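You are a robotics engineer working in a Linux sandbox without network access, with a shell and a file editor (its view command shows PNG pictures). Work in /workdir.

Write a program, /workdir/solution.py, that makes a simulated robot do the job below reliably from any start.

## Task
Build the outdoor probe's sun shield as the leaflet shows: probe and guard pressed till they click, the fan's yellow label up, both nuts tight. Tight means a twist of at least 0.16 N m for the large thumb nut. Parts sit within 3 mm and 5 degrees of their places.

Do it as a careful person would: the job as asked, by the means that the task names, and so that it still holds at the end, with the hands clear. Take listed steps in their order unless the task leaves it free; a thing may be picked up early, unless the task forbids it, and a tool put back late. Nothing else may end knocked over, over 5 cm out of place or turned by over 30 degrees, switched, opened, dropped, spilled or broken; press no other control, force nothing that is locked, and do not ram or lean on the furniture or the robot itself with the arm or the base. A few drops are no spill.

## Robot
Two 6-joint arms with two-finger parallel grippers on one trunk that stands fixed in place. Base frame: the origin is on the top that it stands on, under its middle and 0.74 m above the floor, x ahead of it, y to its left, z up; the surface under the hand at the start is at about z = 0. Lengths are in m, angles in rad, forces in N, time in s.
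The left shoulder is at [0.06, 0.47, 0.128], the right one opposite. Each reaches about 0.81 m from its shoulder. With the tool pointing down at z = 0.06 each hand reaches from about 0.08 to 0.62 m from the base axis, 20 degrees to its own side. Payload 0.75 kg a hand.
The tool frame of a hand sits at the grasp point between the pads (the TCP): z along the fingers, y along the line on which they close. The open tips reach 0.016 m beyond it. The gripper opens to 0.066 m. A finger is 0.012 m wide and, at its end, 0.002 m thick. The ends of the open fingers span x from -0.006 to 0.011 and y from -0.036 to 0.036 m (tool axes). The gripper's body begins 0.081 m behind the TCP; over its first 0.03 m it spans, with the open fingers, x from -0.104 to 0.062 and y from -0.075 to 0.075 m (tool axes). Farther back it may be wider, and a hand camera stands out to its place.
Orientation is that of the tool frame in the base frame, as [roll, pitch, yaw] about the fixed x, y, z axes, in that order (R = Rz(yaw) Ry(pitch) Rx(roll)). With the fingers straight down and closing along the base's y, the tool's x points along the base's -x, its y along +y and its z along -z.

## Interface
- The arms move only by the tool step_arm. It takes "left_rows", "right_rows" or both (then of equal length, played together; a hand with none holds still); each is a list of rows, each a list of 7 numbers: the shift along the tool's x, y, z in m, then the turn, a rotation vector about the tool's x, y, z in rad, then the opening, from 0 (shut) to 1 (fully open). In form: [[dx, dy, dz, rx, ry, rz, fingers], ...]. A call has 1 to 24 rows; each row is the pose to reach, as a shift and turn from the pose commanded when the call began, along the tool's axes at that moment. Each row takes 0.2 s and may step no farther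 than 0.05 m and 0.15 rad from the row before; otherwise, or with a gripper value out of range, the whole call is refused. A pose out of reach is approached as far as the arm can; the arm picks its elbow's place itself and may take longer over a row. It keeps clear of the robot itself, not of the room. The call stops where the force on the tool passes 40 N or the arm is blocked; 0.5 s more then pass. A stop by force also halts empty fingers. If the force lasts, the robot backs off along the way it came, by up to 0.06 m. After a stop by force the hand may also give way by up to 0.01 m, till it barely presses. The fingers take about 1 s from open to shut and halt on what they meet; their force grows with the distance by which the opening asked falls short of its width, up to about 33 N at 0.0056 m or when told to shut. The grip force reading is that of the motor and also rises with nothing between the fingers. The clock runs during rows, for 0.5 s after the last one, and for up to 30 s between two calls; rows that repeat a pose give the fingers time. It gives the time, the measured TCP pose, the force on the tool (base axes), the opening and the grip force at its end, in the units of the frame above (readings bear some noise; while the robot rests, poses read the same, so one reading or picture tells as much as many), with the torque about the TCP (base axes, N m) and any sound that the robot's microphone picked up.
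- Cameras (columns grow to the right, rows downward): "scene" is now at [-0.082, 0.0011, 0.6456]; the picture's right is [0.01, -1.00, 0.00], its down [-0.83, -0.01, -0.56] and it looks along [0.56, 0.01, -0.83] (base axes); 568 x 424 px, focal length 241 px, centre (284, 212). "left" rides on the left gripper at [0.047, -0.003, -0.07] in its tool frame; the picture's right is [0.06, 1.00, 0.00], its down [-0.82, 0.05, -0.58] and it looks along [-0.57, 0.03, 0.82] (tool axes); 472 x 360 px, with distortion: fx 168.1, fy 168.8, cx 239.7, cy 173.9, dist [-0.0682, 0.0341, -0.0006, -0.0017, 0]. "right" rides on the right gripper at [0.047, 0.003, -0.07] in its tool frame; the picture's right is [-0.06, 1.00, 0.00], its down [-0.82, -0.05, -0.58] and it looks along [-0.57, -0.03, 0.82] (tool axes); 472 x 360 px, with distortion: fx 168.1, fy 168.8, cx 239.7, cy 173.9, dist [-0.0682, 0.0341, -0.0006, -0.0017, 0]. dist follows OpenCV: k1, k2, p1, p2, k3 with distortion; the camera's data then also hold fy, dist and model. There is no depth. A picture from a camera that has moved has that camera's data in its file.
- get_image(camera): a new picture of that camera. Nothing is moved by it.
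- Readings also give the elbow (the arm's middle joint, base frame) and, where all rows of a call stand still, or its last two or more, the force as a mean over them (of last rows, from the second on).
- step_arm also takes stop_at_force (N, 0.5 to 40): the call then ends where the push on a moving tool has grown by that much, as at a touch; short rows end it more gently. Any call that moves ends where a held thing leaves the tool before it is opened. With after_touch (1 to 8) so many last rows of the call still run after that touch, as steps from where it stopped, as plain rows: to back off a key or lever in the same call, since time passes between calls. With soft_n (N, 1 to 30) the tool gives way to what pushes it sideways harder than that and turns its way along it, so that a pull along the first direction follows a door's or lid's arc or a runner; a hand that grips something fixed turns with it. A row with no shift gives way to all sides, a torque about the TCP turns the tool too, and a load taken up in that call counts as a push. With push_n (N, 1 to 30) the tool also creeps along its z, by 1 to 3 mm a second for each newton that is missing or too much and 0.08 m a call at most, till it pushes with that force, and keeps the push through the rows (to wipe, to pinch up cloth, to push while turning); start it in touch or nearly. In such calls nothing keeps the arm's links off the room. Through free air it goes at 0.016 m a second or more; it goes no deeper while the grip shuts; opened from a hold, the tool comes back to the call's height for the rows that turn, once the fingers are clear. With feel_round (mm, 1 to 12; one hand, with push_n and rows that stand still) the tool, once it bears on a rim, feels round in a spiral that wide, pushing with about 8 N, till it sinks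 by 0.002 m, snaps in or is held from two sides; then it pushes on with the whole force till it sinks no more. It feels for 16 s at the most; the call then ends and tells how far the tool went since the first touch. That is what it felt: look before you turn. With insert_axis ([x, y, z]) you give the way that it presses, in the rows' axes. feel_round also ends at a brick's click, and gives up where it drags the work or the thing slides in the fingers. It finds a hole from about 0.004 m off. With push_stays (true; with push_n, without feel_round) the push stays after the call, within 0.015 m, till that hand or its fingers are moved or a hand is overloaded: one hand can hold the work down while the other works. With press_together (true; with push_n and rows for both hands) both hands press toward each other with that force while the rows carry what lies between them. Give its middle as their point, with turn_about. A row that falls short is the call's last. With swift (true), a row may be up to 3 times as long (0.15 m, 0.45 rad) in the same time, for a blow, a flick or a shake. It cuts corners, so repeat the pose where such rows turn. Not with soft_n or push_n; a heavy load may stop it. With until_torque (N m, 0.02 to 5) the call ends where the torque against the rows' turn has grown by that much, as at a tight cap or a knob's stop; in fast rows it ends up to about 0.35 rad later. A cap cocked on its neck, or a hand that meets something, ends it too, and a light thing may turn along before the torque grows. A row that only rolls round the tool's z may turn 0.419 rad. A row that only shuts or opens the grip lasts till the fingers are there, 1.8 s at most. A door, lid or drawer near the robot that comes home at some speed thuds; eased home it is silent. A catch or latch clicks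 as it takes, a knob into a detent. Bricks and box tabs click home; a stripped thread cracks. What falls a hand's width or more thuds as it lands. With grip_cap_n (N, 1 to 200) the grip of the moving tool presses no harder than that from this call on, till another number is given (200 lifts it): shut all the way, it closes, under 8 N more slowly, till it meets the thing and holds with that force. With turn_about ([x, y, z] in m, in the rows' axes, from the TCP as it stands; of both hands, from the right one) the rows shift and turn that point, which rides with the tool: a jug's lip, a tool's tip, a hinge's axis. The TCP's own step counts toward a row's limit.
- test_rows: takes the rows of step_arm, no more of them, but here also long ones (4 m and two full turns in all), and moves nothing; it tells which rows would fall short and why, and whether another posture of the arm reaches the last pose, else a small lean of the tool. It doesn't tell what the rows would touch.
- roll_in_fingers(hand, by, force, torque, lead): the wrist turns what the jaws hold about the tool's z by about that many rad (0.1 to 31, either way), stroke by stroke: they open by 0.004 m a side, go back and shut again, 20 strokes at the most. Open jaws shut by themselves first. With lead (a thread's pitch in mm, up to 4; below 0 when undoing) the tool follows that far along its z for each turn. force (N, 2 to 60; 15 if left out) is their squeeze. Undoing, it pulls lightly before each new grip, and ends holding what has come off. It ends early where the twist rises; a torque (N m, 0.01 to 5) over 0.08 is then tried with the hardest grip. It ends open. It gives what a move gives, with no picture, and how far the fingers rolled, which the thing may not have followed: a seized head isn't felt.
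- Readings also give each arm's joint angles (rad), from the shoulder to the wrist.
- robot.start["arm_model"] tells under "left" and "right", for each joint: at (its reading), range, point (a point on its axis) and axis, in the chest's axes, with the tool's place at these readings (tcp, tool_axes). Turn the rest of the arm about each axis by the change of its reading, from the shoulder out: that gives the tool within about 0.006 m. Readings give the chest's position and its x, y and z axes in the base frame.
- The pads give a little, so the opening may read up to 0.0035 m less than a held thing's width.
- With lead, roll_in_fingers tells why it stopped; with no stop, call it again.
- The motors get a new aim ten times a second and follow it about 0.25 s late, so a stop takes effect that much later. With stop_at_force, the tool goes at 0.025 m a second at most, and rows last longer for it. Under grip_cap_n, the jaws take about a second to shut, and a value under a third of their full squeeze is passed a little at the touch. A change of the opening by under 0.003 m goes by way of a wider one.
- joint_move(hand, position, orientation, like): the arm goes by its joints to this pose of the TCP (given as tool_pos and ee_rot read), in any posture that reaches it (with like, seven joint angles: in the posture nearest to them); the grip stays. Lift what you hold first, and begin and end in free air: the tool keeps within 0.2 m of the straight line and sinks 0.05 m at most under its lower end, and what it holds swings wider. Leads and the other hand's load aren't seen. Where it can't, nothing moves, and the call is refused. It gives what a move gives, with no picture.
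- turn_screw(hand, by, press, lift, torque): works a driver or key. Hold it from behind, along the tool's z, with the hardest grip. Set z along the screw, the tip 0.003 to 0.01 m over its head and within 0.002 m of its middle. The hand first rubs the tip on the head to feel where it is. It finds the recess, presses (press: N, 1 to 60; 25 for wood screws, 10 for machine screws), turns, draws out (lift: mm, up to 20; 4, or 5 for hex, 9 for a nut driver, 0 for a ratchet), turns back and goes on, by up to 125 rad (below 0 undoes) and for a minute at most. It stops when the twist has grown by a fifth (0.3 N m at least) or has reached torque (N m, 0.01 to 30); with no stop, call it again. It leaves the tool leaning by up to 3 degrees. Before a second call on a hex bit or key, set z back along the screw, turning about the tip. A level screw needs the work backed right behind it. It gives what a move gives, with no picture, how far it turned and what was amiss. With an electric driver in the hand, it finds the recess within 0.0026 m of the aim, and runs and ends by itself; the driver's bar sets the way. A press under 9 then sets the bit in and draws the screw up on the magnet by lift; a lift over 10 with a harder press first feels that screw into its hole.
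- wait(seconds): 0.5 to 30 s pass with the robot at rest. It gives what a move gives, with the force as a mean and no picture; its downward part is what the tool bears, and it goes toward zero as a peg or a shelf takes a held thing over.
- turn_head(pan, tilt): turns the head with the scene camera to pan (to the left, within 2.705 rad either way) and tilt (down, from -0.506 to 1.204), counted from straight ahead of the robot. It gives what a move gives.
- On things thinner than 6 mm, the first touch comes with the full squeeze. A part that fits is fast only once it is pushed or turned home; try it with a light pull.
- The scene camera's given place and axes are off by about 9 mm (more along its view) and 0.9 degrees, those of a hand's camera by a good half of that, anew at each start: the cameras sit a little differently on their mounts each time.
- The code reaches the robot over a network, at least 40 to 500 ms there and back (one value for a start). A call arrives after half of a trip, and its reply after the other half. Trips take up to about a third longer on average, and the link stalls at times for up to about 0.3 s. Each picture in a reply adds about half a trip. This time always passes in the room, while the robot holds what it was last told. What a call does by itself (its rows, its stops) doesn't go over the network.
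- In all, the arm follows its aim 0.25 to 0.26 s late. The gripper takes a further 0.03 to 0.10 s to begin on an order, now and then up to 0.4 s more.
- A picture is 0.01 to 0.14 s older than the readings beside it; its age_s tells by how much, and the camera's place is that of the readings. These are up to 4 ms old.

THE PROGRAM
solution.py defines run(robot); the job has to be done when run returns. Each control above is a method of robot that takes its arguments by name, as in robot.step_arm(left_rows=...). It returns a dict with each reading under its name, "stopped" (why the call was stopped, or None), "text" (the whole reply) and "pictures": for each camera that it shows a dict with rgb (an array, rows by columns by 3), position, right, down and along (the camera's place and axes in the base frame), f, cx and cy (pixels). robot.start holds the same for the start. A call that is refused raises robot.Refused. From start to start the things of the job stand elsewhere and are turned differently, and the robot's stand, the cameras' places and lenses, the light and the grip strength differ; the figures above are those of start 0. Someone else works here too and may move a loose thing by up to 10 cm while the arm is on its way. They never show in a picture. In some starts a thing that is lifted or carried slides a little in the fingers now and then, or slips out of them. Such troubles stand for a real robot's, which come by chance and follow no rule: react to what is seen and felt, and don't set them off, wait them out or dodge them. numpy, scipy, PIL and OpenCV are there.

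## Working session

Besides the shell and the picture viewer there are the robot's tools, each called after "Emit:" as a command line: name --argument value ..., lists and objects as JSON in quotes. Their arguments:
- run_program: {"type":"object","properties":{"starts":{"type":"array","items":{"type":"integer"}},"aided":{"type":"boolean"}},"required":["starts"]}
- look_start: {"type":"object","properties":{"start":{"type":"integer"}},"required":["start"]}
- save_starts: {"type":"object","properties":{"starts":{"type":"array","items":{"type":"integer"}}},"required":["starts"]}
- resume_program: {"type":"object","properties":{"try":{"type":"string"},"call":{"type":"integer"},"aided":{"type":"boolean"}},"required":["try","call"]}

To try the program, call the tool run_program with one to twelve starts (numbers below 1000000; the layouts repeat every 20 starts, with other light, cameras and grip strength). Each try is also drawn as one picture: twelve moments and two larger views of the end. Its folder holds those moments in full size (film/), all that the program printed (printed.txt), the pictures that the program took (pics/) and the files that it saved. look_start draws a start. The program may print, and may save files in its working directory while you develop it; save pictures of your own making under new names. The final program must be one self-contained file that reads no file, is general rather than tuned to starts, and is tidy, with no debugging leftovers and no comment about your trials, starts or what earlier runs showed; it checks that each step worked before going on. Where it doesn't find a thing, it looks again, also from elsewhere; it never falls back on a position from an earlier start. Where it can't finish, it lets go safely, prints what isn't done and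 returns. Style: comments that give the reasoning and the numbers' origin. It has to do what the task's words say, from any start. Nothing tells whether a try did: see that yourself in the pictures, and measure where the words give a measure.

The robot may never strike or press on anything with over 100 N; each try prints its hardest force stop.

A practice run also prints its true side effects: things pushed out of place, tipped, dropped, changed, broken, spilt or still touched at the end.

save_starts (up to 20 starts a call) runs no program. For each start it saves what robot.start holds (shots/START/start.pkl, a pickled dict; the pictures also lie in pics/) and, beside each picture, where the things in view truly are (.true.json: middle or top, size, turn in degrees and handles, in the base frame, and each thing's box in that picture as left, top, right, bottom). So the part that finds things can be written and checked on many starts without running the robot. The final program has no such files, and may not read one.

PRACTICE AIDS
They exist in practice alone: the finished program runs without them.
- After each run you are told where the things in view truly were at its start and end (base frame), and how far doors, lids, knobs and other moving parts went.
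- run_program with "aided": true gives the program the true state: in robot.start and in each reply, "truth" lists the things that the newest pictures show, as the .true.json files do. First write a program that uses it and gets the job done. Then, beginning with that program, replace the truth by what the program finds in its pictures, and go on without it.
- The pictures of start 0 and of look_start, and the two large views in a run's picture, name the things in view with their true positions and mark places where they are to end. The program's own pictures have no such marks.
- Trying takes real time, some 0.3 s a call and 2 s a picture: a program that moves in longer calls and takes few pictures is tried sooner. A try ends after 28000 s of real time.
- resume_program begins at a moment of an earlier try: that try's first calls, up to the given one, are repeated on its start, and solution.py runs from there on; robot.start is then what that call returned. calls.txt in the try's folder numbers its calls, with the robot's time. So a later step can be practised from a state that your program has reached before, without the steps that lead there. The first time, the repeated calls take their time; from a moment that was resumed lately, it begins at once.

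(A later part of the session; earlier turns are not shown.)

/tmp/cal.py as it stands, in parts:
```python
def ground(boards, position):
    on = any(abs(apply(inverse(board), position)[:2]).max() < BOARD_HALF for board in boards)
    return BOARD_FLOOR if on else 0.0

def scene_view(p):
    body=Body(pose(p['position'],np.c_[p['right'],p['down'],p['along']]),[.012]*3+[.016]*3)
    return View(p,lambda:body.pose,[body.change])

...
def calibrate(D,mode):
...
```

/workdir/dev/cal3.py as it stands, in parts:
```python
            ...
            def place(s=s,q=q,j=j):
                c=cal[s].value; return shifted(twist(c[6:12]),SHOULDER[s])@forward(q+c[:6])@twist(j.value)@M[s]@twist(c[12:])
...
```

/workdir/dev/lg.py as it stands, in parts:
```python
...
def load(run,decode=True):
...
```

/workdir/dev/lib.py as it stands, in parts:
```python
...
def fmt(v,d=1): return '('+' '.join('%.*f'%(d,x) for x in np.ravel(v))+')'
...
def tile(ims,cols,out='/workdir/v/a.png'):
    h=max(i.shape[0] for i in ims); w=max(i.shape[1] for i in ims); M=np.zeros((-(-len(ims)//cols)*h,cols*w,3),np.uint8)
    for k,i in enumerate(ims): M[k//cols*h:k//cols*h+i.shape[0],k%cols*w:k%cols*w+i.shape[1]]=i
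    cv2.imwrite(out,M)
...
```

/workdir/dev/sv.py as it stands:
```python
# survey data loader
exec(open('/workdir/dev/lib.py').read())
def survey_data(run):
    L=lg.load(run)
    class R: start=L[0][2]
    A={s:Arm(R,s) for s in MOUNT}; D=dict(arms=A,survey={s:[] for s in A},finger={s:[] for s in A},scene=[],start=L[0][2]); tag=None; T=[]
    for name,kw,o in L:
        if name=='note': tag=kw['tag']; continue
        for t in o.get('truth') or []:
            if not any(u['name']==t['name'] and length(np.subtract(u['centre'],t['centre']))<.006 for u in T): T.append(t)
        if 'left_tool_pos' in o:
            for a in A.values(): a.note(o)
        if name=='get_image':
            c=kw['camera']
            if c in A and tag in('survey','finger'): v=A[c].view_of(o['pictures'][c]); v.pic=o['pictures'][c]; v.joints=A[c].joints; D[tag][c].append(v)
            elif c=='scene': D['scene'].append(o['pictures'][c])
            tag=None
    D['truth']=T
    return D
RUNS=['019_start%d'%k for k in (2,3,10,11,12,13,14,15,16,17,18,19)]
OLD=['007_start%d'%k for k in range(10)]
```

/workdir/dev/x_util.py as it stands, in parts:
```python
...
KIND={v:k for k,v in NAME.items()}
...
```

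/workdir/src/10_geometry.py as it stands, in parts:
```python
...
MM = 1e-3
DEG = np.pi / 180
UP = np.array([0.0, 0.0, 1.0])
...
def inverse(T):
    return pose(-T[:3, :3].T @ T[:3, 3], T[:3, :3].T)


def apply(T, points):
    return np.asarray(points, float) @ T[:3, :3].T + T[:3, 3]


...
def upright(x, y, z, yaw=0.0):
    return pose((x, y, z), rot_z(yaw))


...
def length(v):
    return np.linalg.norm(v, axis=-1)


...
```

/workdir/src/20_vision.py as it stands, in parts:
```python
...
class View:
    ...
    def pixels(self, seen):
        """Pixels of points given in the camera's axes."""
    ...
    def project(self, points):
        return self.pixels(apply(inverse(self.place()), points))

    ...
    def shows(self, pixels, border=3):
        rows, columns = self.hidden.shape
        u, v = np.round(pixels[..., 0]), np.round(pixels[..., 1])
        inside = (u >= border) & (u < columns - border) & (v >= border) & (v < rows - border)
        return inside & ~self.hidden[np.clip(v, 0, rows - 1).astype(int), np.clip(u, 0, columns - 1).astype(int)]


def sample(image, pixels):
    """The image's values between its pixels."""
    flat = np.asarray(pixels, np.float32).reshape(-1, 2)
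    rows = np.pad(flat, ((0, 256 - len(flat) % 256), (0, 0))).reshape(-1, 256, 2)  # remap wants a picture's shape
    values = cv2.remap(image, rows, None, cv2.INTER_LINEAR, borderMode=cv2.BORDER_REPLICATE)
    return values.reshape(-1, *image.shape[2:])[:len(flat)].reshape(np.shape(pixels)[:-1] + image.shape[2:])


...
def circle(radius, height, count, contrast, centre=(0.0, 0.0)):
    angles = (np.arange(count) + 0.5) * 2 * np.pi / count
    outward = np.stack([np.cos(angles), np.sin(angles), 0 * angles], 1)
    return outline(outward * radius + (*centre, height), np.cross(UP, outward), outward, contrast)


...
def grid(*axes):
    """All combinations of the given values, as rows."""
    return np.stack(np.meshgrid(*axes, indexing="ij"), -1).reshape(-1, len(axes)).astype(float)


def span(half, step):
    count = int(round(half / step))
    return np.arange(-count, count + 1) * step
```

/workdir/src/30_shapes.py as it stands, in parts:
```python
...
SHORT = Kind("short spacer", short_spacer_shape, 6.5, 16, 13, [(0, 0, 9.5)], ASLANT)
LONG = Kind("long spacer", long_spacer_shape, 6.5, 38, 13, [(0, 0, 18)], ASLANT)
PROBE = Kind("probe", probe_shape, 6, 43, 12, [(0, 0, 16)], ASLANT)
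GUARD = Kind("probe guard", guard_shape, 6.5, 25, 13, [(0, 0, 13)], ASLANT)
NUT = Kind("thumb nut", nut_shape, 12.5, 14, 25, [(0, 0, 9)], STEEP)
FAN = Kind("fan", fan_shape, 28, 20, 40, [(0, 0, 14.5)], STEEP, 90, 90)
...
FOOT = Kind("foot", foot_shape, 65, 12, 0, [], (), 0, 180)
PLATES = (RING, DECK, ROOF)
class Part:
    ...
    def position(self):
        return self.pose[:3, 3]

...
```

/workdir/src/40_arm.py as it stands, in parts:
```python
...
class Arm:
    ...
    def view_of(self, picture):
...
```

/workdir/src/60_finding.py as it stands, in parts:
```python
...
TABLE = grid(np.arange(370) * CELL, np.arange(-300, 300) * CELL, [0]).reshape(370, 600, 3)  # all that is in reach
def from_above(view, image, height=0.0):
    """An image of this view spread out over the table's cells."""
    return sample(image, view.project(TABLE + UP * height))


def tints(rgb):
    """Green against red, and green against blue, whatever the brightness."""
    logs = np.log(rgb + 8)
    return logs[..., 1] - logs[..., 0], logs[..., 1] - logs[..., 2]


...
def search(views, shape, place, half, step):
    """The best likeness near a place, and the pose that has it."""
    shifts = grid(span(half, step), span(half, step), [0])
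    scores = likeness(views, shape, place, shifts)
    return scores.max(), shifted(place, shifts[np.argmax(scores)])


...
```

View /workdir/v/a.png

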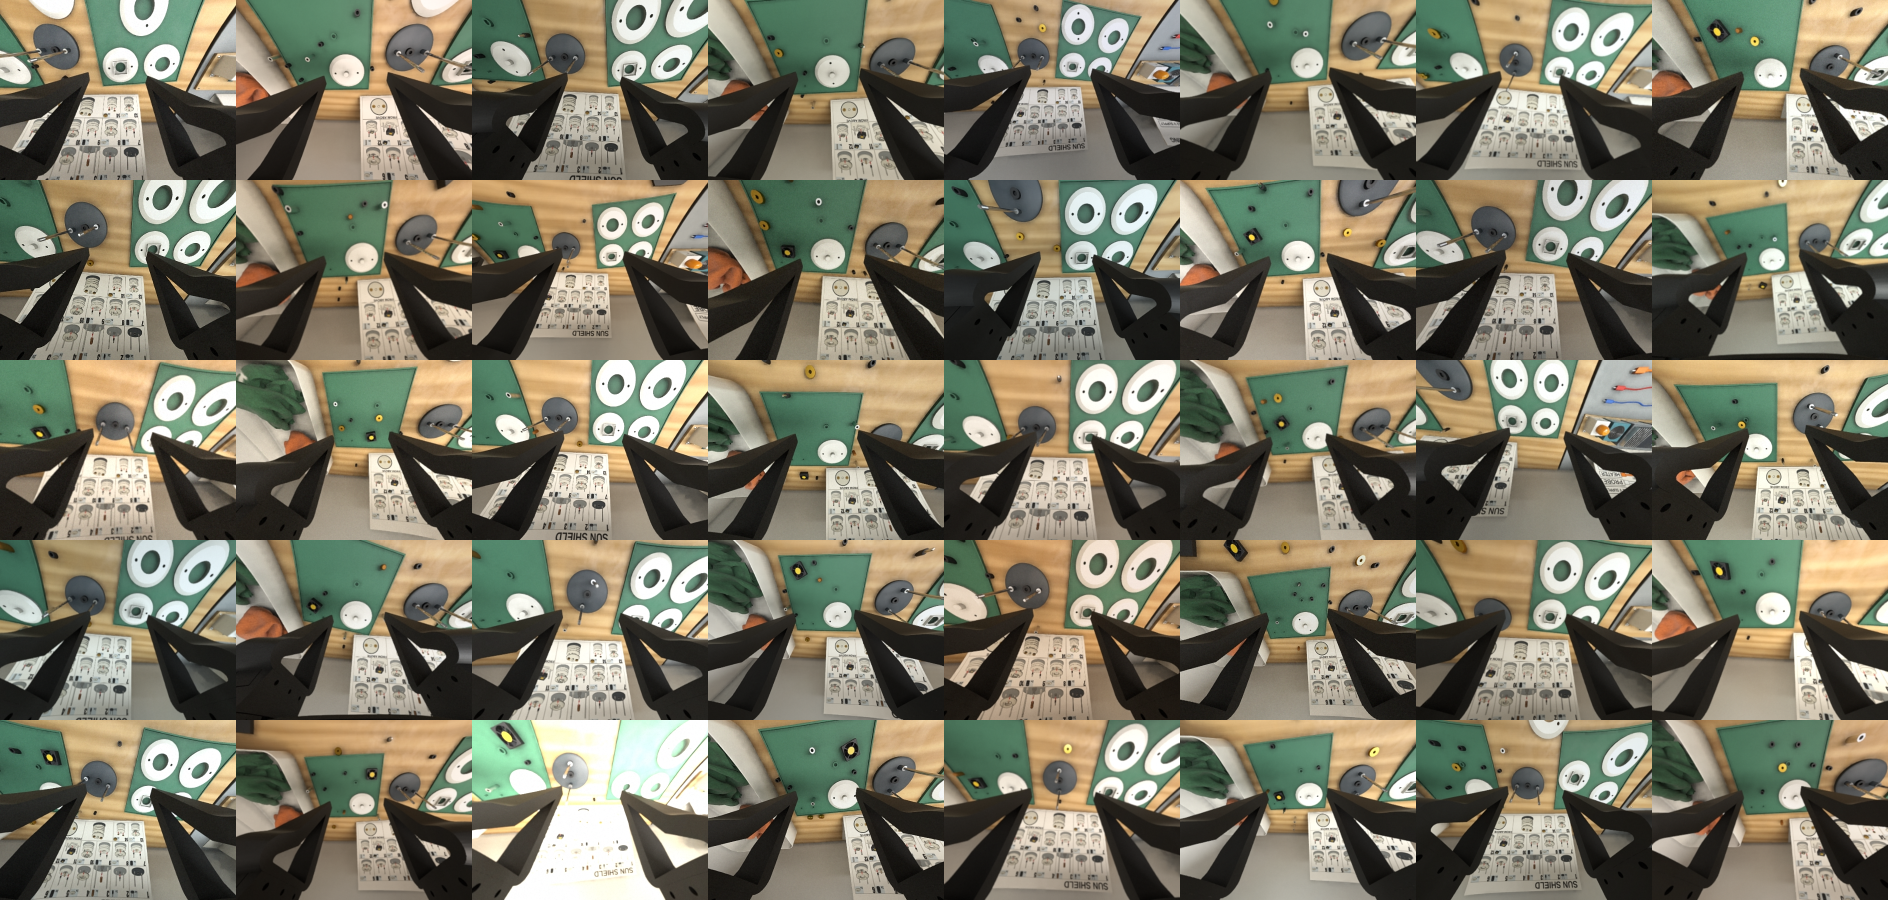

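Emit:
save_starts --starts '[100,101,102,103,104,105,106,107,108,109,110,111,112,113,114,115,116,117,118,119]'

```text
shots/100: start.pkl, pics/000_scene.true.json, pics/000_right.true.json, pics/000_left.true.json
shots/101: start.pkl, pics/000_scene.true.json, pics/000_right.true.json, pics/000_left.true.json
shots/102: start.pkl, pics/000_scene.true.json, pics/000_right.true.json, pics/000_left.true.json
shots/103: start.pkl, pics/000_scene.true.json, pics/000_right.true.json, pics/000_left.true.json
shots/104: start.pkl, pics/000_scene.true.json, pics/000_right.true.json, pics/000_left.true.json
shots/105: start.pkl, pics/000_scene.true.json, pics/000_right.true.json, pics/000_left.true.json
shots/106: start.pkl, pics/000_scene.true.json, pics/000_right.true.json, pics/000_left.true.json
shots/107: start.pkl, pics/000_scene.true.json, pics/000_right.true.json, pics/000_left.true.json
shots/108: start.pkl, pics/000_scene.true.json, pics/000_right.true.json, pics/000_left.true.json
shots/109: start.pkl, pics/000_scene.true.json, pics/000_right.true.json, pics/000_left.true.json
shots/110: start.pkl, pics/000_scene.true.json, pics/000_right.true.json, pics/000_left.true.json
shots/111: start.pkl, pics/000_scene.true.json, pics/000_right.true.json, pics/000_left.true.json
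shots/112: start.pkl, pics/000_scene.true.json, pics/000_right.true.json, pics/000_left.true.json
shots/113: start.pkl, pics/000_scene.true.json, pics/000_right.true.json, pics/000_left.true.json
shots/114: start.pkl, pics/000_scene.true.json, pics/000_right.true.json, pics/000_left.true.json
shots/115: start.pkl, pics/000_scene.true.json, pics/000_right.true.json, pics/000_left.true.json
shots/116: start.pkl, pics/000_scene.true.json, pics/000_right.true.json, pics/000_left.true.json
shots/117: start.pkl, pics/000_scene.true.json, pics/000_right.true.json, pics/000_left.true.json
shots/118: start.pkl, pics/000_scene.true.json, pics/000_right.true.json, pics/000_left.true.json
shots/119: start.pkl, pics/000_scene.true.json, pics/000_right.true.json, pics/000_left.true.json
```

Emit:
save_starts --starts '[120,121,122,123,124,125,126,127,128,129,130,131,132,133,134,135,136,137,138,139]'

```text
shots/120: start.pkl, pics/000_scene.true.json, pics/000_right.true.json, pics/000_left.true.json
shots/121: start.pkl, pics/000_scene.true.json, pics/000_right.true.json, pics/000_left.true.json
shots/122: start.pkl, pics/000_scene.true.json, pics/000_right.true.json, pics/000_left.true.json
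shots/123: start.pkl, pics/000_scene.true.json, pics/000_right.true.json, pics/000_left.true.json
shots/124: start.pkl, pics/000_scene.true.json, pics/000_right.true.json, pics/000_left.true.json
shots/125: start.pkl, pics/000_scene.true.json, pics/000_right.true.json, pics/000_left.true.json
shots/126: start.pkl, pics/000_scene.true.json, pics/000_right.true.json, pics/000_left.true.json
shots/127: start.pkl, pics/000_scene.true.json, pics/000_right.true.json, pics/000_left.true.json
shots/128: start.pkl, pics/000_scene.true.json, pics/000_right.true.json, pics/000_left.true.json
shots/129: start.pkl, pics/000_scene.true.json, pics/000_right.true.json, pics/000_left.true.json
shots/130: start.pkl, pics/000_scene.true.json, pics/000_right.true.json, pics/000_left.true.json
shots/131: start.pkl, pics/000_scene.true.json, pics/000_right.true.json, pics/000_left.true.json
shots/132: start.pkl, pics/000_scene.true.json, pics/000_right.true.json, pics/000_left.true.json
shots/133: start.pkl, pics/000_scene.true.json, pics/000_right.true.json, pics/000_left.true.json
shots/134: start.pkl, pics/000_scene.true.json, pics/000_right.true.json, pics/000_left.true.json
shots/135: start.pkl, pics/000_scene.true.json, pics/000_right.true.json, pics/000_left.true.json
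shots/136: start.pkl, pics/000_scene.true.json, pics/000_right.true.json, pics/000_left.true.json
shots/137: start.pkl, pics/000_scene.true.json, pics/000_right.true.json, pics/000_left.true.json
shots/138: start.pkl, pics/000_scene.true.json, pics/000_right.true.json, pics/000_left.true.json
shots/139: start.pkl, pics/000_scene.true.json, pics/000_right.true.json, pics/000_left.true.json
```

Emit:
save_starts --starts '[140,141,142,143,144,145,146,147,148,149,150,151,152,153,154,155,156,157,158,159]'

```text
shots/140: start.pkl, pics/000_scene.true.json, pics/000_right.true.json, pics/000_left.true.json
shots/141: start.pkl, pics/000_scene.true.json, pics/000_right.true.json, pics/000_left.true.json
shots/142: start.pkl, pics/000_scene.true.json, pics/000_right.true.json, pics/000_left.true.json
shots/143: start.pkl, pics/000_scene.true.json, pics/000_right.true.json, pics/000_left.true.json
shots/144: start.pkl, pics/000_scene.true.json, pics/000_right.true.json, pics/000_left.true.json
shots/145: start.pkl, pics/000_scene.true.json, pics/000_right.true.json, pics/000_left.true.json
shots/146: start.pkl, pics/000_scene.true.json, pics/000_right.true.json, pics/000_left.true.json
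shots/147: start.pkl, pics/000_scene.true.json, pics/000_right.true.json, pics/000_left.true.json
shots/148: start.pkl, pics/000_scene.true.json, pics/000_right.true.json, pics/000_left.true.json
shots/149: start.pkl, pics/000_scene.true.json, pics/000_right.true.json, pics/000_left.true.json
shots/150: start.pkl, pics/000_scene.true.json, pics/000_right.true.json, pics/000_left.true.json
shots/151: start.pkl, pics/000_scene.true.json, pics/000_right.true.json, pics/000_left.true.json
shots/152: start.pkl, pics/000_scene.true.json, pics/000_right.true.json, pics/000_left.true.json
shots/153: start.pkl, pics/000_scene.true.json, pics/000_right.true.json, pics/000_left.true.json
shots/154: start.pkl, pics/000_scene.true.json, pics/000_right.true.json, pics/000_left.true.json
shots/155: start.pkl, pics/000_scene.true.json, pics/000_right.true.json, pics/000_left.true.json
shots/156: start.pkl, pics/000_scene.true.json, pics/000_right.true.json, pics/000_left.true.json
shots/157: start.pkl, pics/000_scene.true.json, pics/000_right.true.json, pics/000_left.true.json
shots/158: start.pkl, pics/000_scene.true.json, pics/000_right.true.json, pics/000_left.true.json
shots/159: start.pkl, pics/000_scene.true.json, pics/000_right.true.json, pics/000_left.true.json
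```

Emit:
save_starts --starts '[160,161,162,163,164,165,166,167,168,169,170,171,172,173,174,175,176,177,178,179]'

```text
shots/160: start.pkl, pics/000_scene.true.json, pics/000_right.true.json, pics/000_left.true.json
shots/161: start.pkl, pics/000_scene.true.json, pics/000_right.true.json, pics/000_left.true.json
shots/162: start.pkl, pics/000_scene.true.json, pics/000_right.true.json, pics/000_left.true.json
shots/163: start.pkl, pics/000_scene.true.json, pics/000_right.true.json, pics/000_left.true.json
shots/164: start.pkl, pics/000_scene.true.json, pics/000_right.true.json, pics/000_left.true.json
shots/165: start.pkl, pics/000_scene.true.json, pics/000_right.true.json, pics/000_left.true.json
shots/166: start.pkl, pics/000_scene.true.json, pics/000_right.true.json, pics/000_left.true.json
shots/167: start.pkl, pics/000_scene.true.json, pics/000_right.true.json, pics/000_left.true.json
shots/168: start.pkl, pics/000_scene.true.json, pics/000_right.true.json, pics/000_left.true.json
shots/169: start.pkl, pics/000_scene.true.json, pics/000_right.true.json, pics/000_left.true.json
shots/170: start.pkl, pics/000_scene.true.json, pics/000_right.true.json, pics/000_left.true.json
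shots/171: start.pkl, pics/000_scene.true.json, pics/000_right.true.json, pics/000_left.true.json
shots/172: start.pkl, pics/000_scene.true.json, pics/000_right.true.json, pics/000_left.true.json
shots/173: start.pkl, pics/000_scene.true.json, pics/000_right.true.json, pics/000_left.true.json
shots/174: start.pkl, pics/000_scene.true.json, pics/000_right.true.json, pics/000_left.true.json
shots/175: start.pkl, pics/000_scene.true.json, pics/000_right.true.json, pics/000_left.true.json
shots/176: start.pkl, pics/000_scene.true.json, pics/000_right.true.json, pics/000_left.true.json
shots/177: start.pkl, pics/000_scene.true.json, pics/000_right.true.json, pics/000_left.true.json
shots/178: start.pkl, pics/000_scene.true.json, pics/000_right.true.json, pics/000_left.true.json
shots/179: start.pkl, pics/000_scene.true.json, pics/000_right.true.json, pics/000_left.true.json
```

```bash
cd /workdir && cat > /tmp/a.py <<'EOF'
exec(open('/workdir/dev/sv.py').read())
R=[]
for k in list(range(20))+list(range(100,180)):
    if not os.path.exists(f'shots/{k}'): continue
    S=pickle.load(open(f'shots/{k}/start.pkl','rb'))
    for c,p in S['pictures'].items(): R.append((int(np.median(p['rgb'][:150])),k,c,round(float((p['rgb'].max(2)>250).mean()),2),cv2.resize(p['rgb'][...,::-1],(236,180),interpolation=cv2.INTER_AREA)))
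R.sort(key=lambda r:r[:3]); print(len(R),[r[:4] for r in R[:6]],[r[:4] for r in R[-10:]])
tile([r[4] for r in R[:6]+R[-10:]],8)
EOF
export OMP_NUM_THREADS=1; python /tmp/a.py
```

```text
300 [(84, 144, 'left', 0.0), (86, 165, 'right', 0.0), (90, 118, 'right', 0.0), (91, 111, 'right', 0.0), (93, 124, 'left', 0.0), (93, 128, 'right', 0.0)] [(150, 157, 'scene', 0.06), (152, 0, 'left', 0.1), (155, 145, 'left', 0.06), (156, 131, 'left', 0.05), (157, 11, 'left', 0.03), (158, 171, 'left', 0.14), (161, 107, 'left', 0.17), (163, 137, 'left', 0.17), (167, 151, 'left', 0.09), (246, 17, 'left', 0.55)]
```

View /workdir/v/a.png

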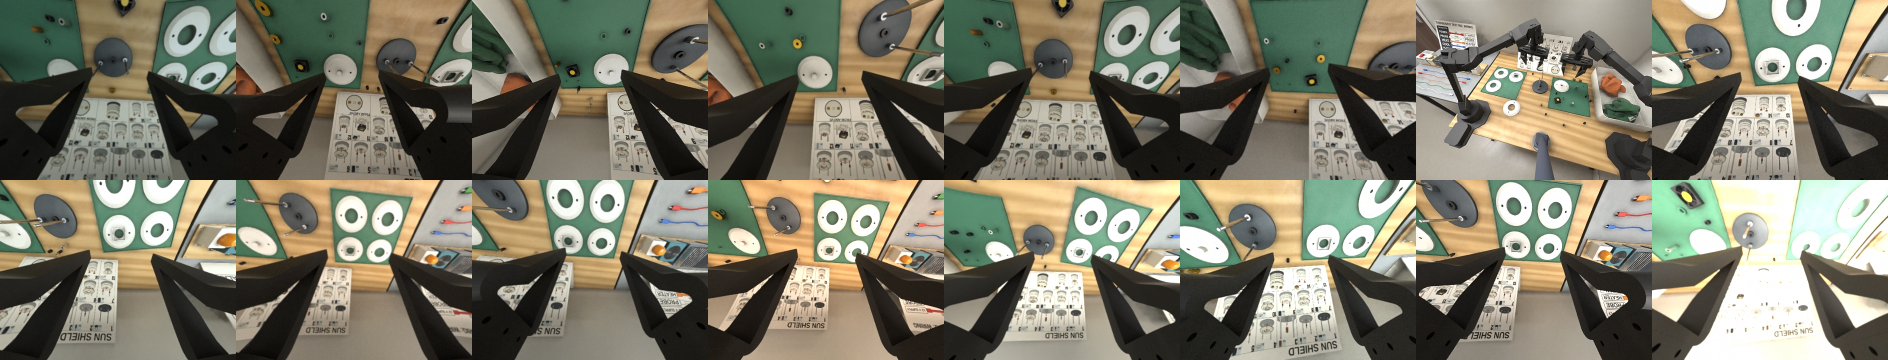

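```bash
cd /workdir && cp /tmp/cal.py dev/cal5.py
cat >> dev/sv.py <<'EOF'
exec(open('/workdir/dev/cal5.py').read())
def cached(r):
    D=survey_data(r); f='/tmp/cal_%s.pkl'%r; A=D['arms']
    if not os.path.exists(f):
        calibrate(D,0); U=[a.errors for a in A.values()]+[a.mount.change for a in A.values()]+D['sceneview'].unknowns+[v.unknowns[2] for v in D['views']]
        pickle.dump(([u.value for u in U],[b.pose for _,b in D['marks']]),open(f,'wb')); return cached(r)
    vals,P=pickle.load(open(f,'rb')); D['sceneview']=scene_view(D['scene'][-1])
    for u,x in zip([a.errors for a in A.values()]+[a.mount.change for a in A.values()]+D['sceneview'].unknowns,vals): u.value=x
    D['views']=[]
    for s,a in A.items():
        for v in D['survey'][s]: a.joints,a.opening=v.joints,v.opening; D['views'].append(a.view_of(v.pic))
    for v,x in zip(D['views'],vals[5:]): v.unknowns[2].value=x
    D['boards'],D['plates'],D['foot']=P[:-6],P[-6:-1],P[-1]
    # truth moved into the fitted frame
    big=np.array([t['centre'][:2] for t in D['truth'] if KIND.get(t['name']) in PLATES+(FOOT,)]); got=np.array([min(P[-6:],key=lambda p:length(p[:2,3]-b))[:2,3] for b in big])
    zb,zg=big@(1,1j),got@(1,1j); k=((zg-zg.mean())*np.conj(zb-zb.mean())).sum(); k/=abs(k)
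    D['true']=[]
    for t in D['truth']:
        if t['name'] in KIND: z=(np.dot(t['centre'][:2],(1,1j))-zb.mean())*k+zg.mean(); D['true'].append(Part(KIND[t['name']],upright(z.real,z.imag,t['foot_top_z'][0],t['yaw']*DEG+np.angle(k)))); D['true'][-1].tilt=t['tilt']
    return D
EOF
cat > /tmp/a.py <<'EOF'
exec(open('/workdir/dev/sv.py').read())
for r in RUNS[int(sys.argv[1])::2]: cached(r)
EOF
export OMP_NUM_THREADS=1; python /tmp/a.py 0 & python /tmp/a.py 1; wait
cat > /tmp/a.py <<'EOF'
exec(open('/workdir/dev/sv.py').read())
def oddness(views,height):
    total=weights=1e-9
    for view in views:
        plain=cv2.medianBlur(view.rgb.astype(np.uint8),31).astype(np.float32)
        odd=cv2.GaussianBlur(np.minimum(length(np.log((view.rgb+10)/(plain+10))),.7),(0,0),1.2)
        seen=apply(inverse(view.place()),TABLE+UP*height); px=view.pixels(seen)
        w=view.shows(px)*(seen[...,2]>.04)/length(seen)**2
        total=total+w*np.sqrt(sample(odd,px)); weights=weights+w
    return (total/weights)**2
ims=[]
for r in ['019_start12','019_start14','019_start16','019_start18']:
    D=cached(r); t=time.time(); m=oddness(D['views']+[D['sceneview']],.012); print(time.time()-t)
    im=cv2.cvtColor(np.clip(m*400,0,255).astype(np.uint8),cv2.COLOR_GRAY2BGR); im=cv2.resize(im,None,fx=2,fy=2)
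    for p in D['true']: cv2.circle(im,(int(p.position[1]*1e3+600),int(p.position[0]*1e3)),18,(0,0,255) if p.kind is LONG else (0,255,0))
    ims.append(im[::-1,::-1][:,150:1050])
tile(ims,2)
EOF
python /tmp/a.py
```

```text
1.3991234302520752
1.2784686088562012
1.0269196033477783
1.0435492992401123
```

View /workdir/v/a.png

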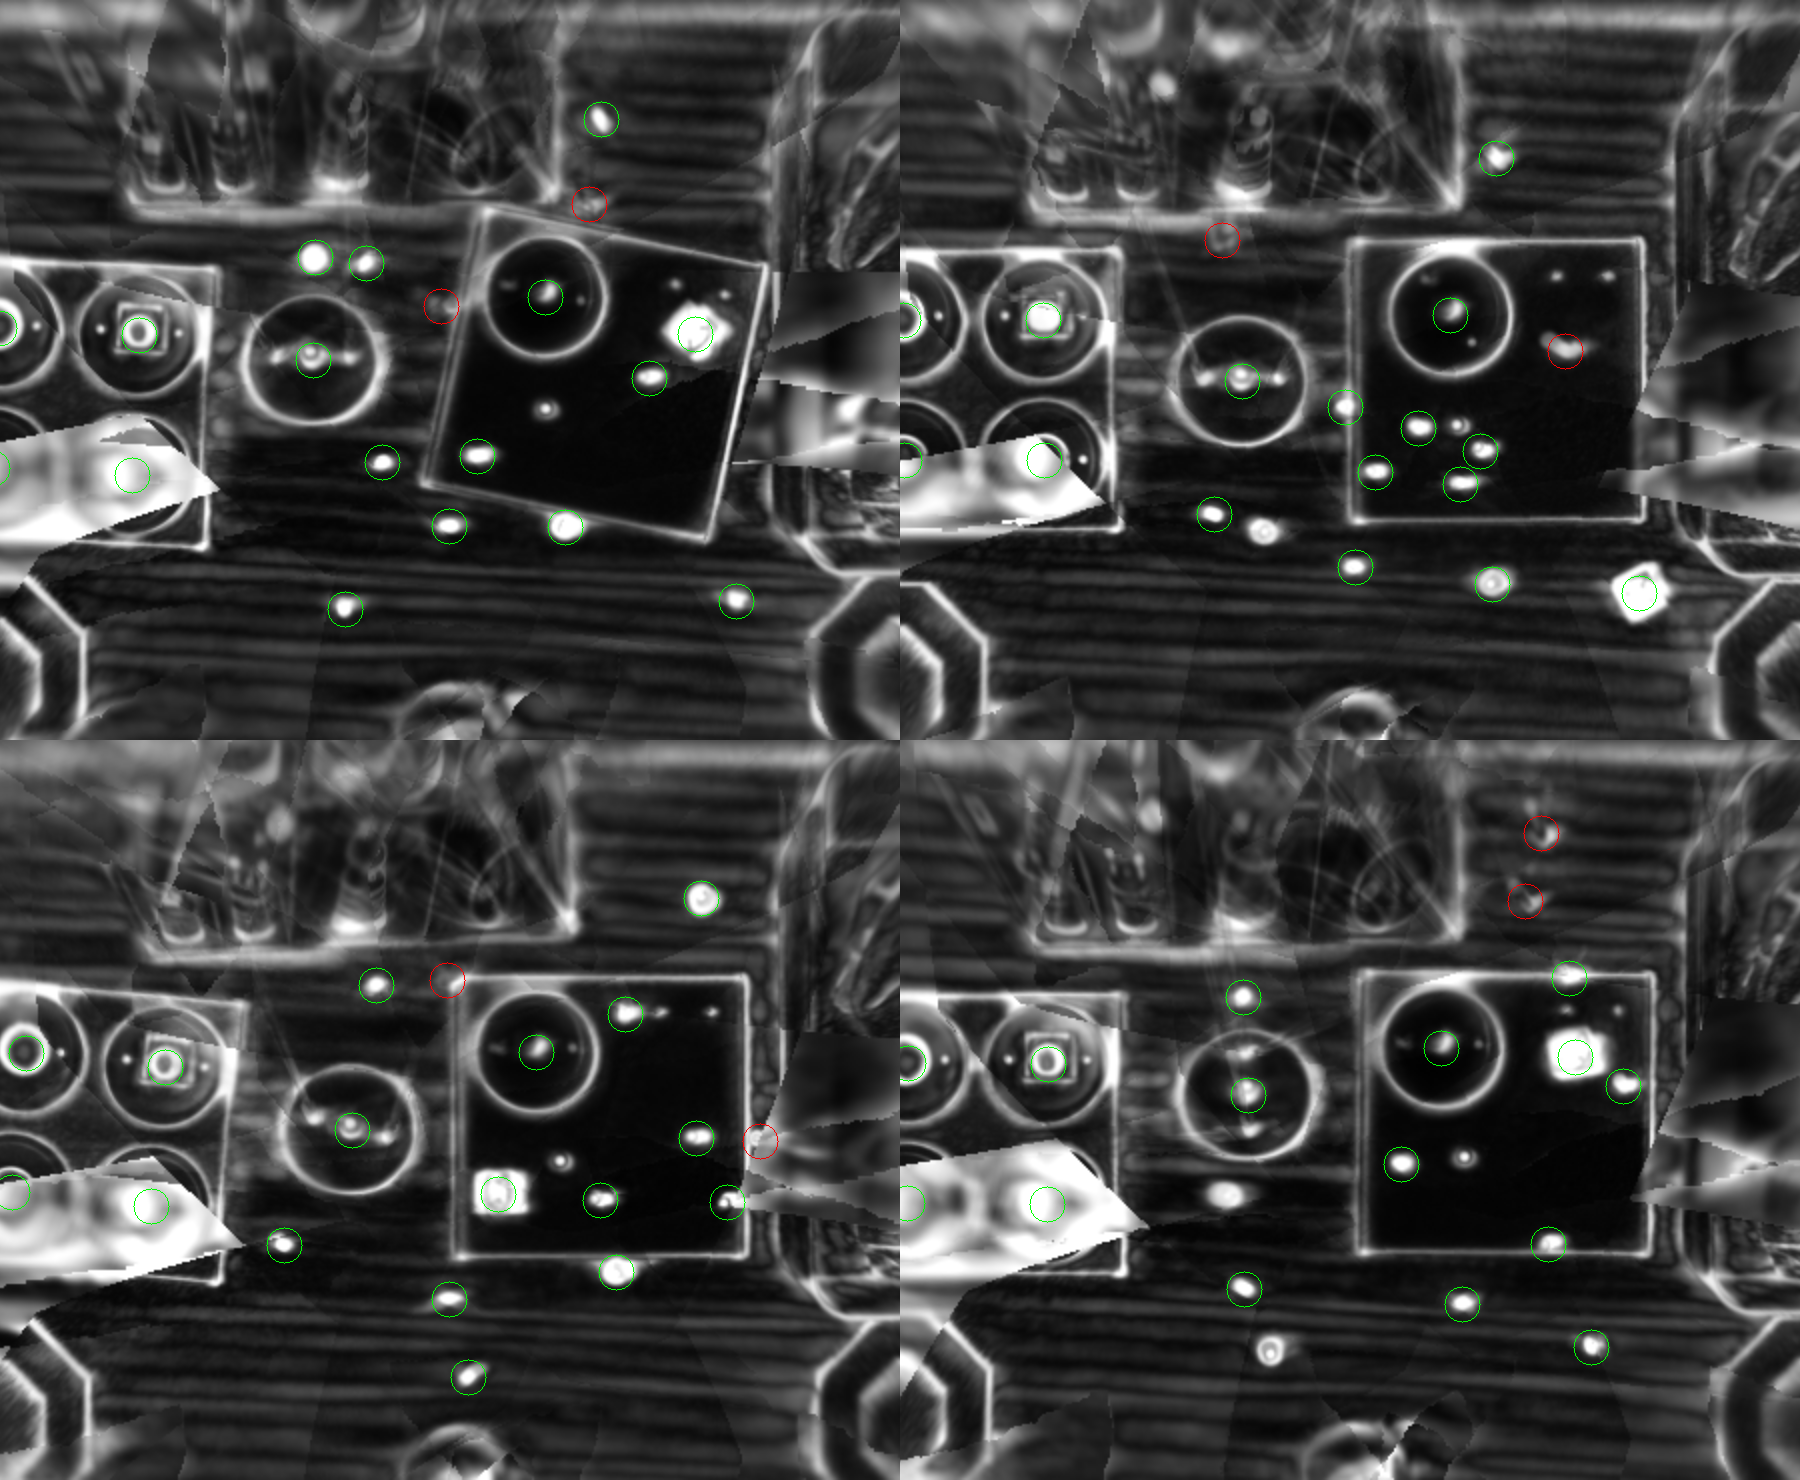

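```bash
cd /workdir && cat > /tmp/a.py <<'EOF'
exec(open('/workdir/dev/sv.py').read())
def plans(views,height,f):
    for view in views:
        seen=apply(inverse(view.place()),TABLE+UP*height); px=view.pixels(seen)
        yield sample(f(view),px), view.shows(px)*(seen[...,2]>.04)/length(seen)**2
def holes(views):
    total=weights=1e-9
    ring=(abs(length(grid(span(3,1),span(3,1)))-2.4)<.5).reshape(7,7).astype(np.uint8)
    for p,w in plans(views,.04,lambda v:v.rgb[...,2]):
        total=total+w*np.clip((cv2.erode(p,ring)-p)/60,0,1); weights=weights+w
    return total/weights
def tbl(views):
    total=weights=1e-9
    for p,w in plans(views,0,lambda v:tints(cv2.blur(v.rgb,(3,3)))[1]):
        total=total+w*(p>.13); weights=weights+w
    return total/weights
ims=[]
for r in ['019_start12','019_start14','019_start16','019_start18']:
    D=cached(r)
    for m in (holes(D['views'])*3,tbl(D['views']+[D['sceneview']]),tbl([D['sceneview']])):
        im=cv2.cvtColor(np.clip(m*255,0,255).astype(np.uint8),cv2.COLOR_GRAY2BGR)
        for p in D['true']: 
            if p.kind is LONG: cv2.circle(im,(int(p.position[1]*500+300),int(p.position[0]*500)),9,(0,0,255))
        ims.append(im[::-1,::-1])
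tile(ims,3)
EOF
export OMP_NUM_THREADS=1; python /tmp/a.py
```

```text
(no output)
```

View /workdir/v/a.png

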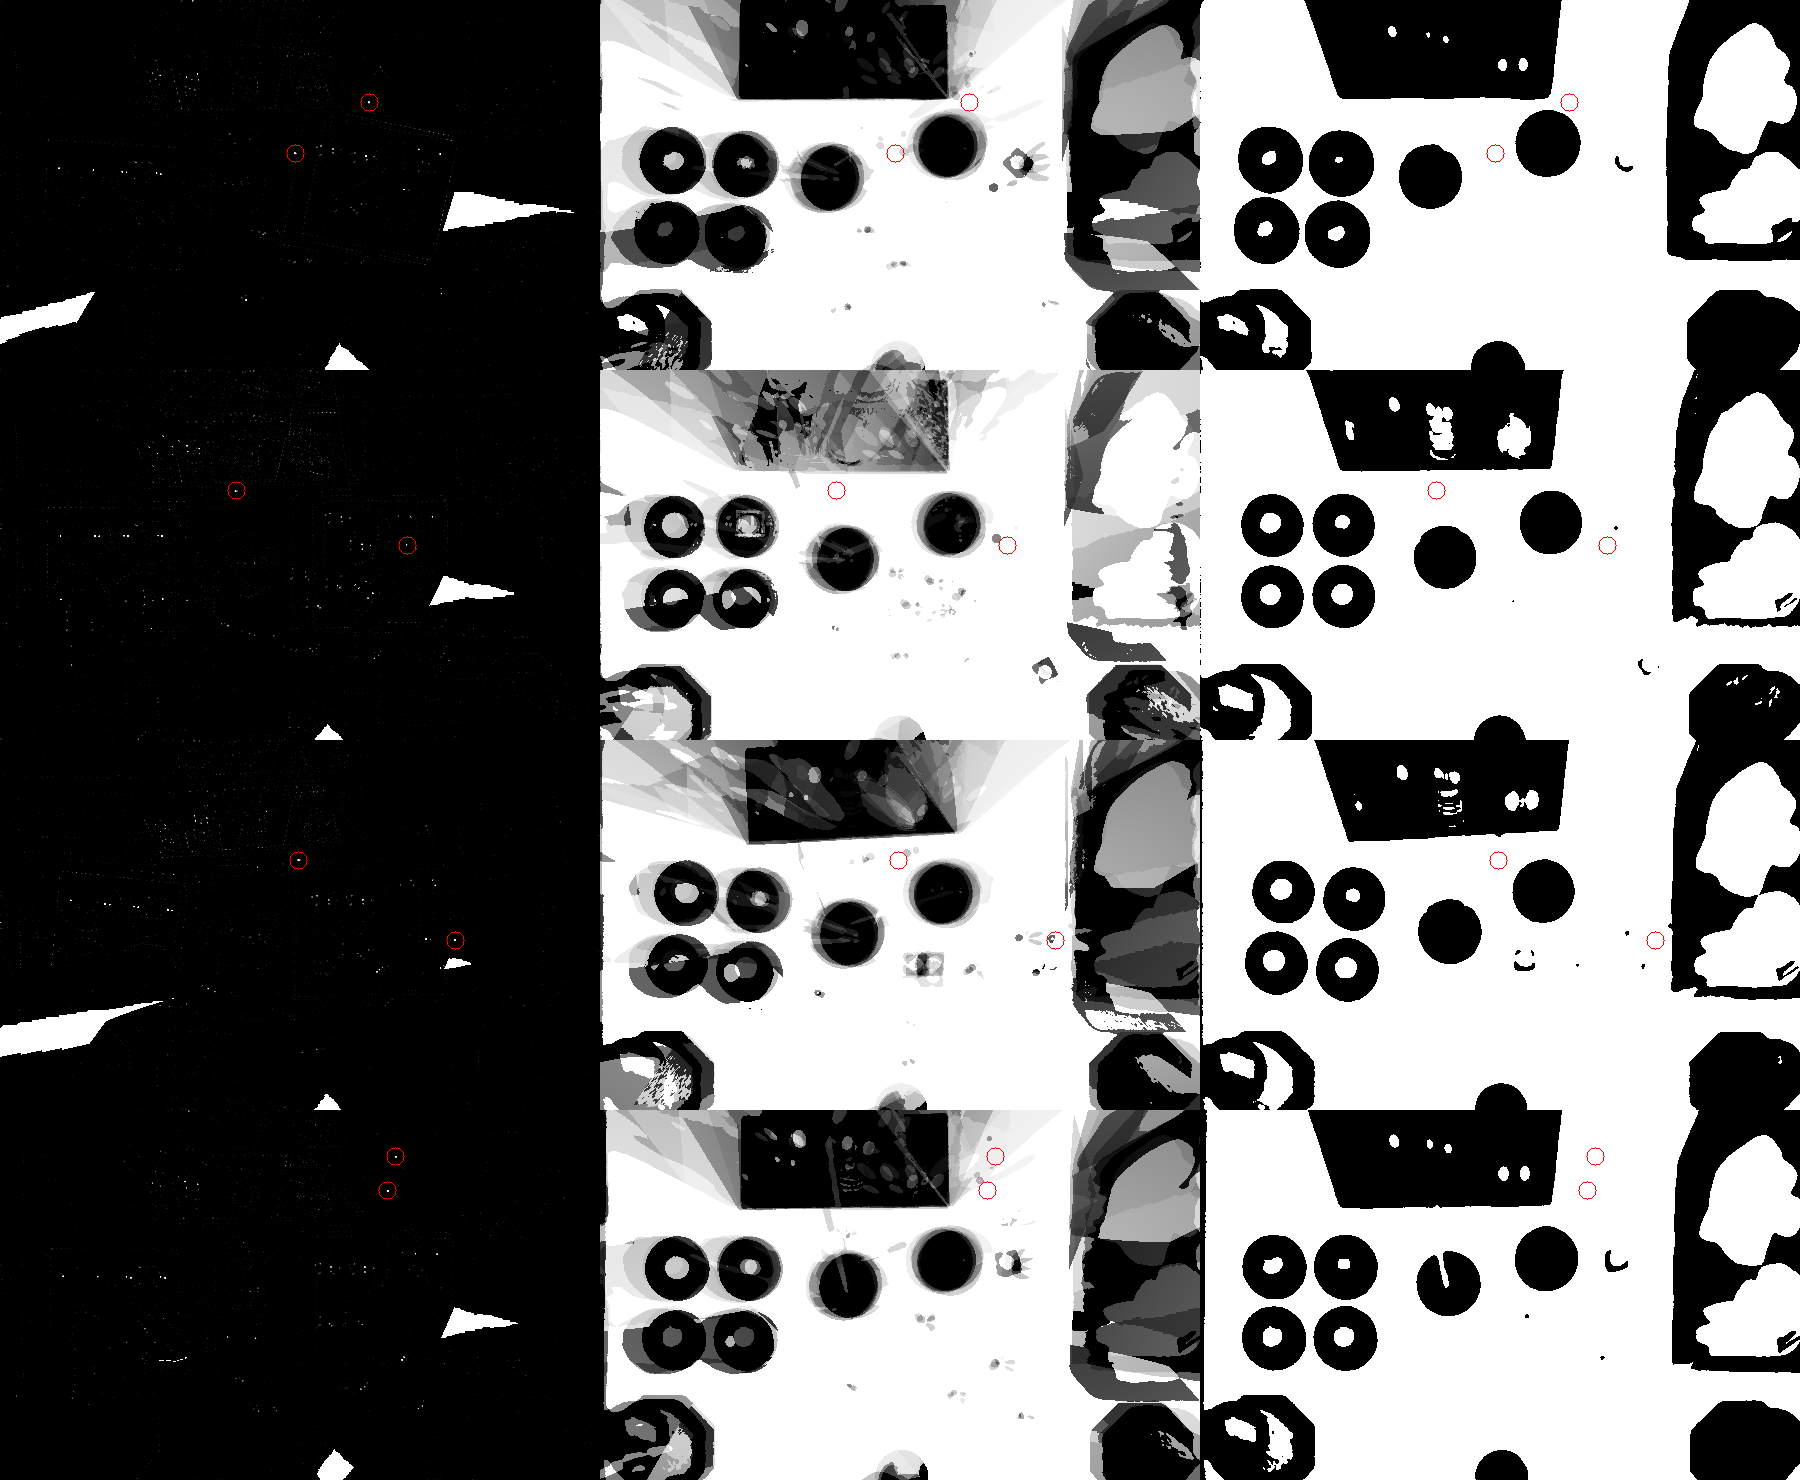

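```bash
cd /workdir && cat > /tmp/f.py <<'EOF'
def find_furniture(scene):
    plan = from_above(scene, cv2.blur(scene.rgb, (2, 2)))
    green, yellow = tints(plan)
    table = ndimage.binary_opening((green > 0.15) | (yellow - green > 0.3), iterations=3)
    labels, _ = ndimage.label(ndimage.binary_closing(np.pad(table,3,'edge'), iterations=3)[3:-3,3:-3])
    return ~ndimage.binary_fill_holes(labels == np.argmax(np.bincount(labels[labels > 0])))

def mean_plan(views, height, measure):
    total, weights = 0.0, 1e-9
    for view in views:
        seen = apply(inverse(view.place()), TABLE + UP * height)
        pixels = view.pixels(seen)
        weight = view.shows(pixels) * (seen[..., 2] > 0.04) / length(seen) ** 2
        total, weights = total + weight * measure(view, pixels), weights + weight
    return total / weights

def oddness(view, pixels):
    plain = cv2.medianBlur(view.rgb.astype(np.uint8), 31)
    odd = np.minimum(length(np.log((view.rgb + 10) / (plain + np.float32(10)))), 0.7)
    return cv2.GaussianBlur(np.sqrt(sample(odd, pixels)), (0, 0), 2)

def holeness(view, pixels):
    ring = (abs(length(grid(span(3, 1), span(3, 1))) - 2.4) < 0.5).reshape(7, 7).astype(np.uint8)
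    blue = sample(view.rgb, pixels)[..., 2]
    return np.clip((cv2.erode(blue, ring) - blue) / 60, 0, 1)

def peaks(plan, allowed, least, count):
    plan=plan*allowed
    top = (plan == ndimage.maximum_filter(plan, 9)) & (plan > least)
    return TABLE[top][np.argsort(-plan[top])[:count]], np.sort(plan[top])[::-1][:count]
SMALL=(SHORT,LONG,PROBE,GUARD,NUT,FAN)
EOF
cat > /tmp/a.py <<'EOF'
exec(open('/workdir/dev/sv.py').read()); exec(open('/tmp/f.py').read())
OUT=[]
for r in RUNS[int(sys.argv[1])::2]:
    D=cached(r); t=time.time(); V=D['views']
    free=~ndimage.binary_dilation(find_furniture(D['sceneview']),iterations=3)
    for P in D['plates']+[D['foot']]: free&=length((TABLE-P[:3,3])[...,:2])>.066
    c1,s1=peaks(mean_plan(V,.012,oddness),free,.42,60); c2,s2=peaks(mean_plan(V,.04,holeness),free,.06,15)
    t1=time.time()-t
    for i,(c,s) in enumerate(zip(np.vstack([c1,c2]),np.r_[s1,s2])):
        P=upright(*c[:2],ground(D['boards'],c)); tr=min(D['true'],key=lambda p:length(p.position[:2]-c[:2])); d=length(tr.position[:2]-c[:2])
        near_=sorted([v for v in V if v.shows(v.project(c+UP*.012),8) and apply(inverse(v.place()),c)[2]>.04],key=lambda v:length(v.place()[:3,3]-c))[:4]
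        R=[max((search(near_,k.shape,P@upright(0,0,0,y),max(6*MM,k.radius*.7),1.2*MM if k is not FAN else 2.5*MM) for y in np.arange(0,k.period or .1,15*DEG)),key=lambda o:o[0]) if i<len(c1) or k is LONG else (0,P) for k in SMALL]
        OUT.append((r[9:],i<len(c1),s,tr.kind.name if d<tr.kind.radius+.003 else '-',d,c,[o[0] for o in R],[o[1][:2,3]-tr.position[:2] for o in R],len(near_)))
    print(r,len(c1),len(c2),'%.1f %.1f'%(t1,time.time()-t),'missed',[(p.kind.name,fmt(p.position*1e3,0)) for p in D['true'] if p.kind in SMALL and length((c2 if p.kind is LONG else c1)[:,:2]-p.position[:2]).min()>max(.006,p.kind.radius*.7)],flush=True)
pickle.dump(OUT,open('/tmp/out%s.pkl'%sys.argv[1],'wb'))
EOF
export OMP_NUM_THREADS=1; python /tmp/a.py 0 & python /tmp/a.py 1; wait
cat > /tmp/b.py <<'EOF'
exec(open('/workdir/dev/sv.py').read()); exec(open('/tmp/f.py').read())
O=pickle.load(open('/tmp/out0.pkl','rb'))+pickle.load(open('/tmp/out1.pkl','rb'))
for j,k in enumerate(SMALL):
    mine=[o for o in O if o[3]==k.name and o[1]!=(k is LONG)]; S=np.array([o[6] for o in mine]); E=np.array([length(o[7][j]) for o in mine])*1e3
    print(k.name,len(mine),'peak',fmt(np.percentile([o[2] for o in mine],[0,10,50]),2),'own',fmt(np.sort(S[:,j])[[0,1,2,len(S)//2]],2),'others max',fmt(S.max(0),2),'margin',fmt((S[:,j,None]-S).min(0),2),'err',fmt(np.percentile(E,[50,90,100])))
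S=np.array([o[6] for o in O if o[3]=='-' and o[0] not in('14','18')]); print('none',fmt(S.max(0),2),fmt(np.sort(S,0)[-5],2))
EOF
python /tmp/b.py
```

```text
019_start3 60 15 2.2 11.7 missed []
019_start2 60 15 1.9 12.6 missed []
019_start11 60 15 2.0 11.1 missed [('short spacer', '(262 -131 5)'), ('thumb nut', '(179 275 0)'), ('thumb nut', '(333 -124 5)')]
019_start10 60 15 1.8 13.1 missed [('short spacer', '(314 -306 0)'), ('short spacer', '(388 -281 5)')]
019_start13 60 15 1.7 11.4 missed [('short spacer', '(238 -226 5)'), ('long spacer', '(383 -351 0)')]
019_start12 60 15 2.4 11.4 missed []
019_start15 60 15 2.0 10.8 missed [('short spacer', '(300 -306 0)')]
019_start14 60 15 1.5 10.4 missed []
019_start17 60 15 2.1 11.1 missed [('short spacer', '(352 -297 0)')]
019_start16 60 15 1.7 10.4 missed [('short spacer', '(278 -277 5)')]
019_start19 60 15 1.9 12.7 missed []
019_start18 60 15 1.6 14.0 missed []
short spacer 70 peak (0.72 0.76 0.78) own (0.00 0.00 0.44 0.69) others max (0.81 0.41 0.59 0.58 0.36 0.42) margin (0.00 0.00 0.00 0.00 0.00 0.00) err (1.0 2.2 16.0)
long spacer 23 peak (0.36 0.42 0.57) own (0.23 0.35 0.38 0.48) others max (0.00 0.62 0.00 0.00 0.00 0.00) margin (0.23 0.00 0.23 0.23 0.23 0.23) err (0.7 2.3 6.0)
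probe 12 peak (0.74 0.75 0.77) own (0.52 0.56 0.60 0.64) others max (0.47 0.40 0.69 0.54 0.28 0.19) margin (0.13 0.25 0.00 0.09 0.32 0.35) err (0.9 1.8 1.9)
probe guard 12 peak (0.76 0.77 0.78) own (0.47 0.50 0.52 0.61) others max (0.48 0.44 0.54 0.69 0.37 0.19) margin (0.15 0.16 0.09 0.00 0.23 0.28) err (0.6 1.3 1.6)
thumb nut 26 peak (0.66 0.69 0.79) own (0.31 0.32 0.33 0.58) others max (0.34 0.26 0.34 0.30 0.71 0.27) margin (0.04 0.07 -0.02 0.10 0.00 0.07) err (1.4 2.6 8.1)
fan 38 peak (0.75 0.78 0.80) own (0.00 0.46 0.50 0.66) others max (0.34 0.37 0.36 0.37 0.37 0.81) margin (0.00 0.00 0.00 0.00 0.00 0.00) err (1.6 2.8 24.1)
none (0.42 0.37 0.48 0.48 0.46 0.47) (0.36 0.33 0.33 0.34 0.40 0.39)
```

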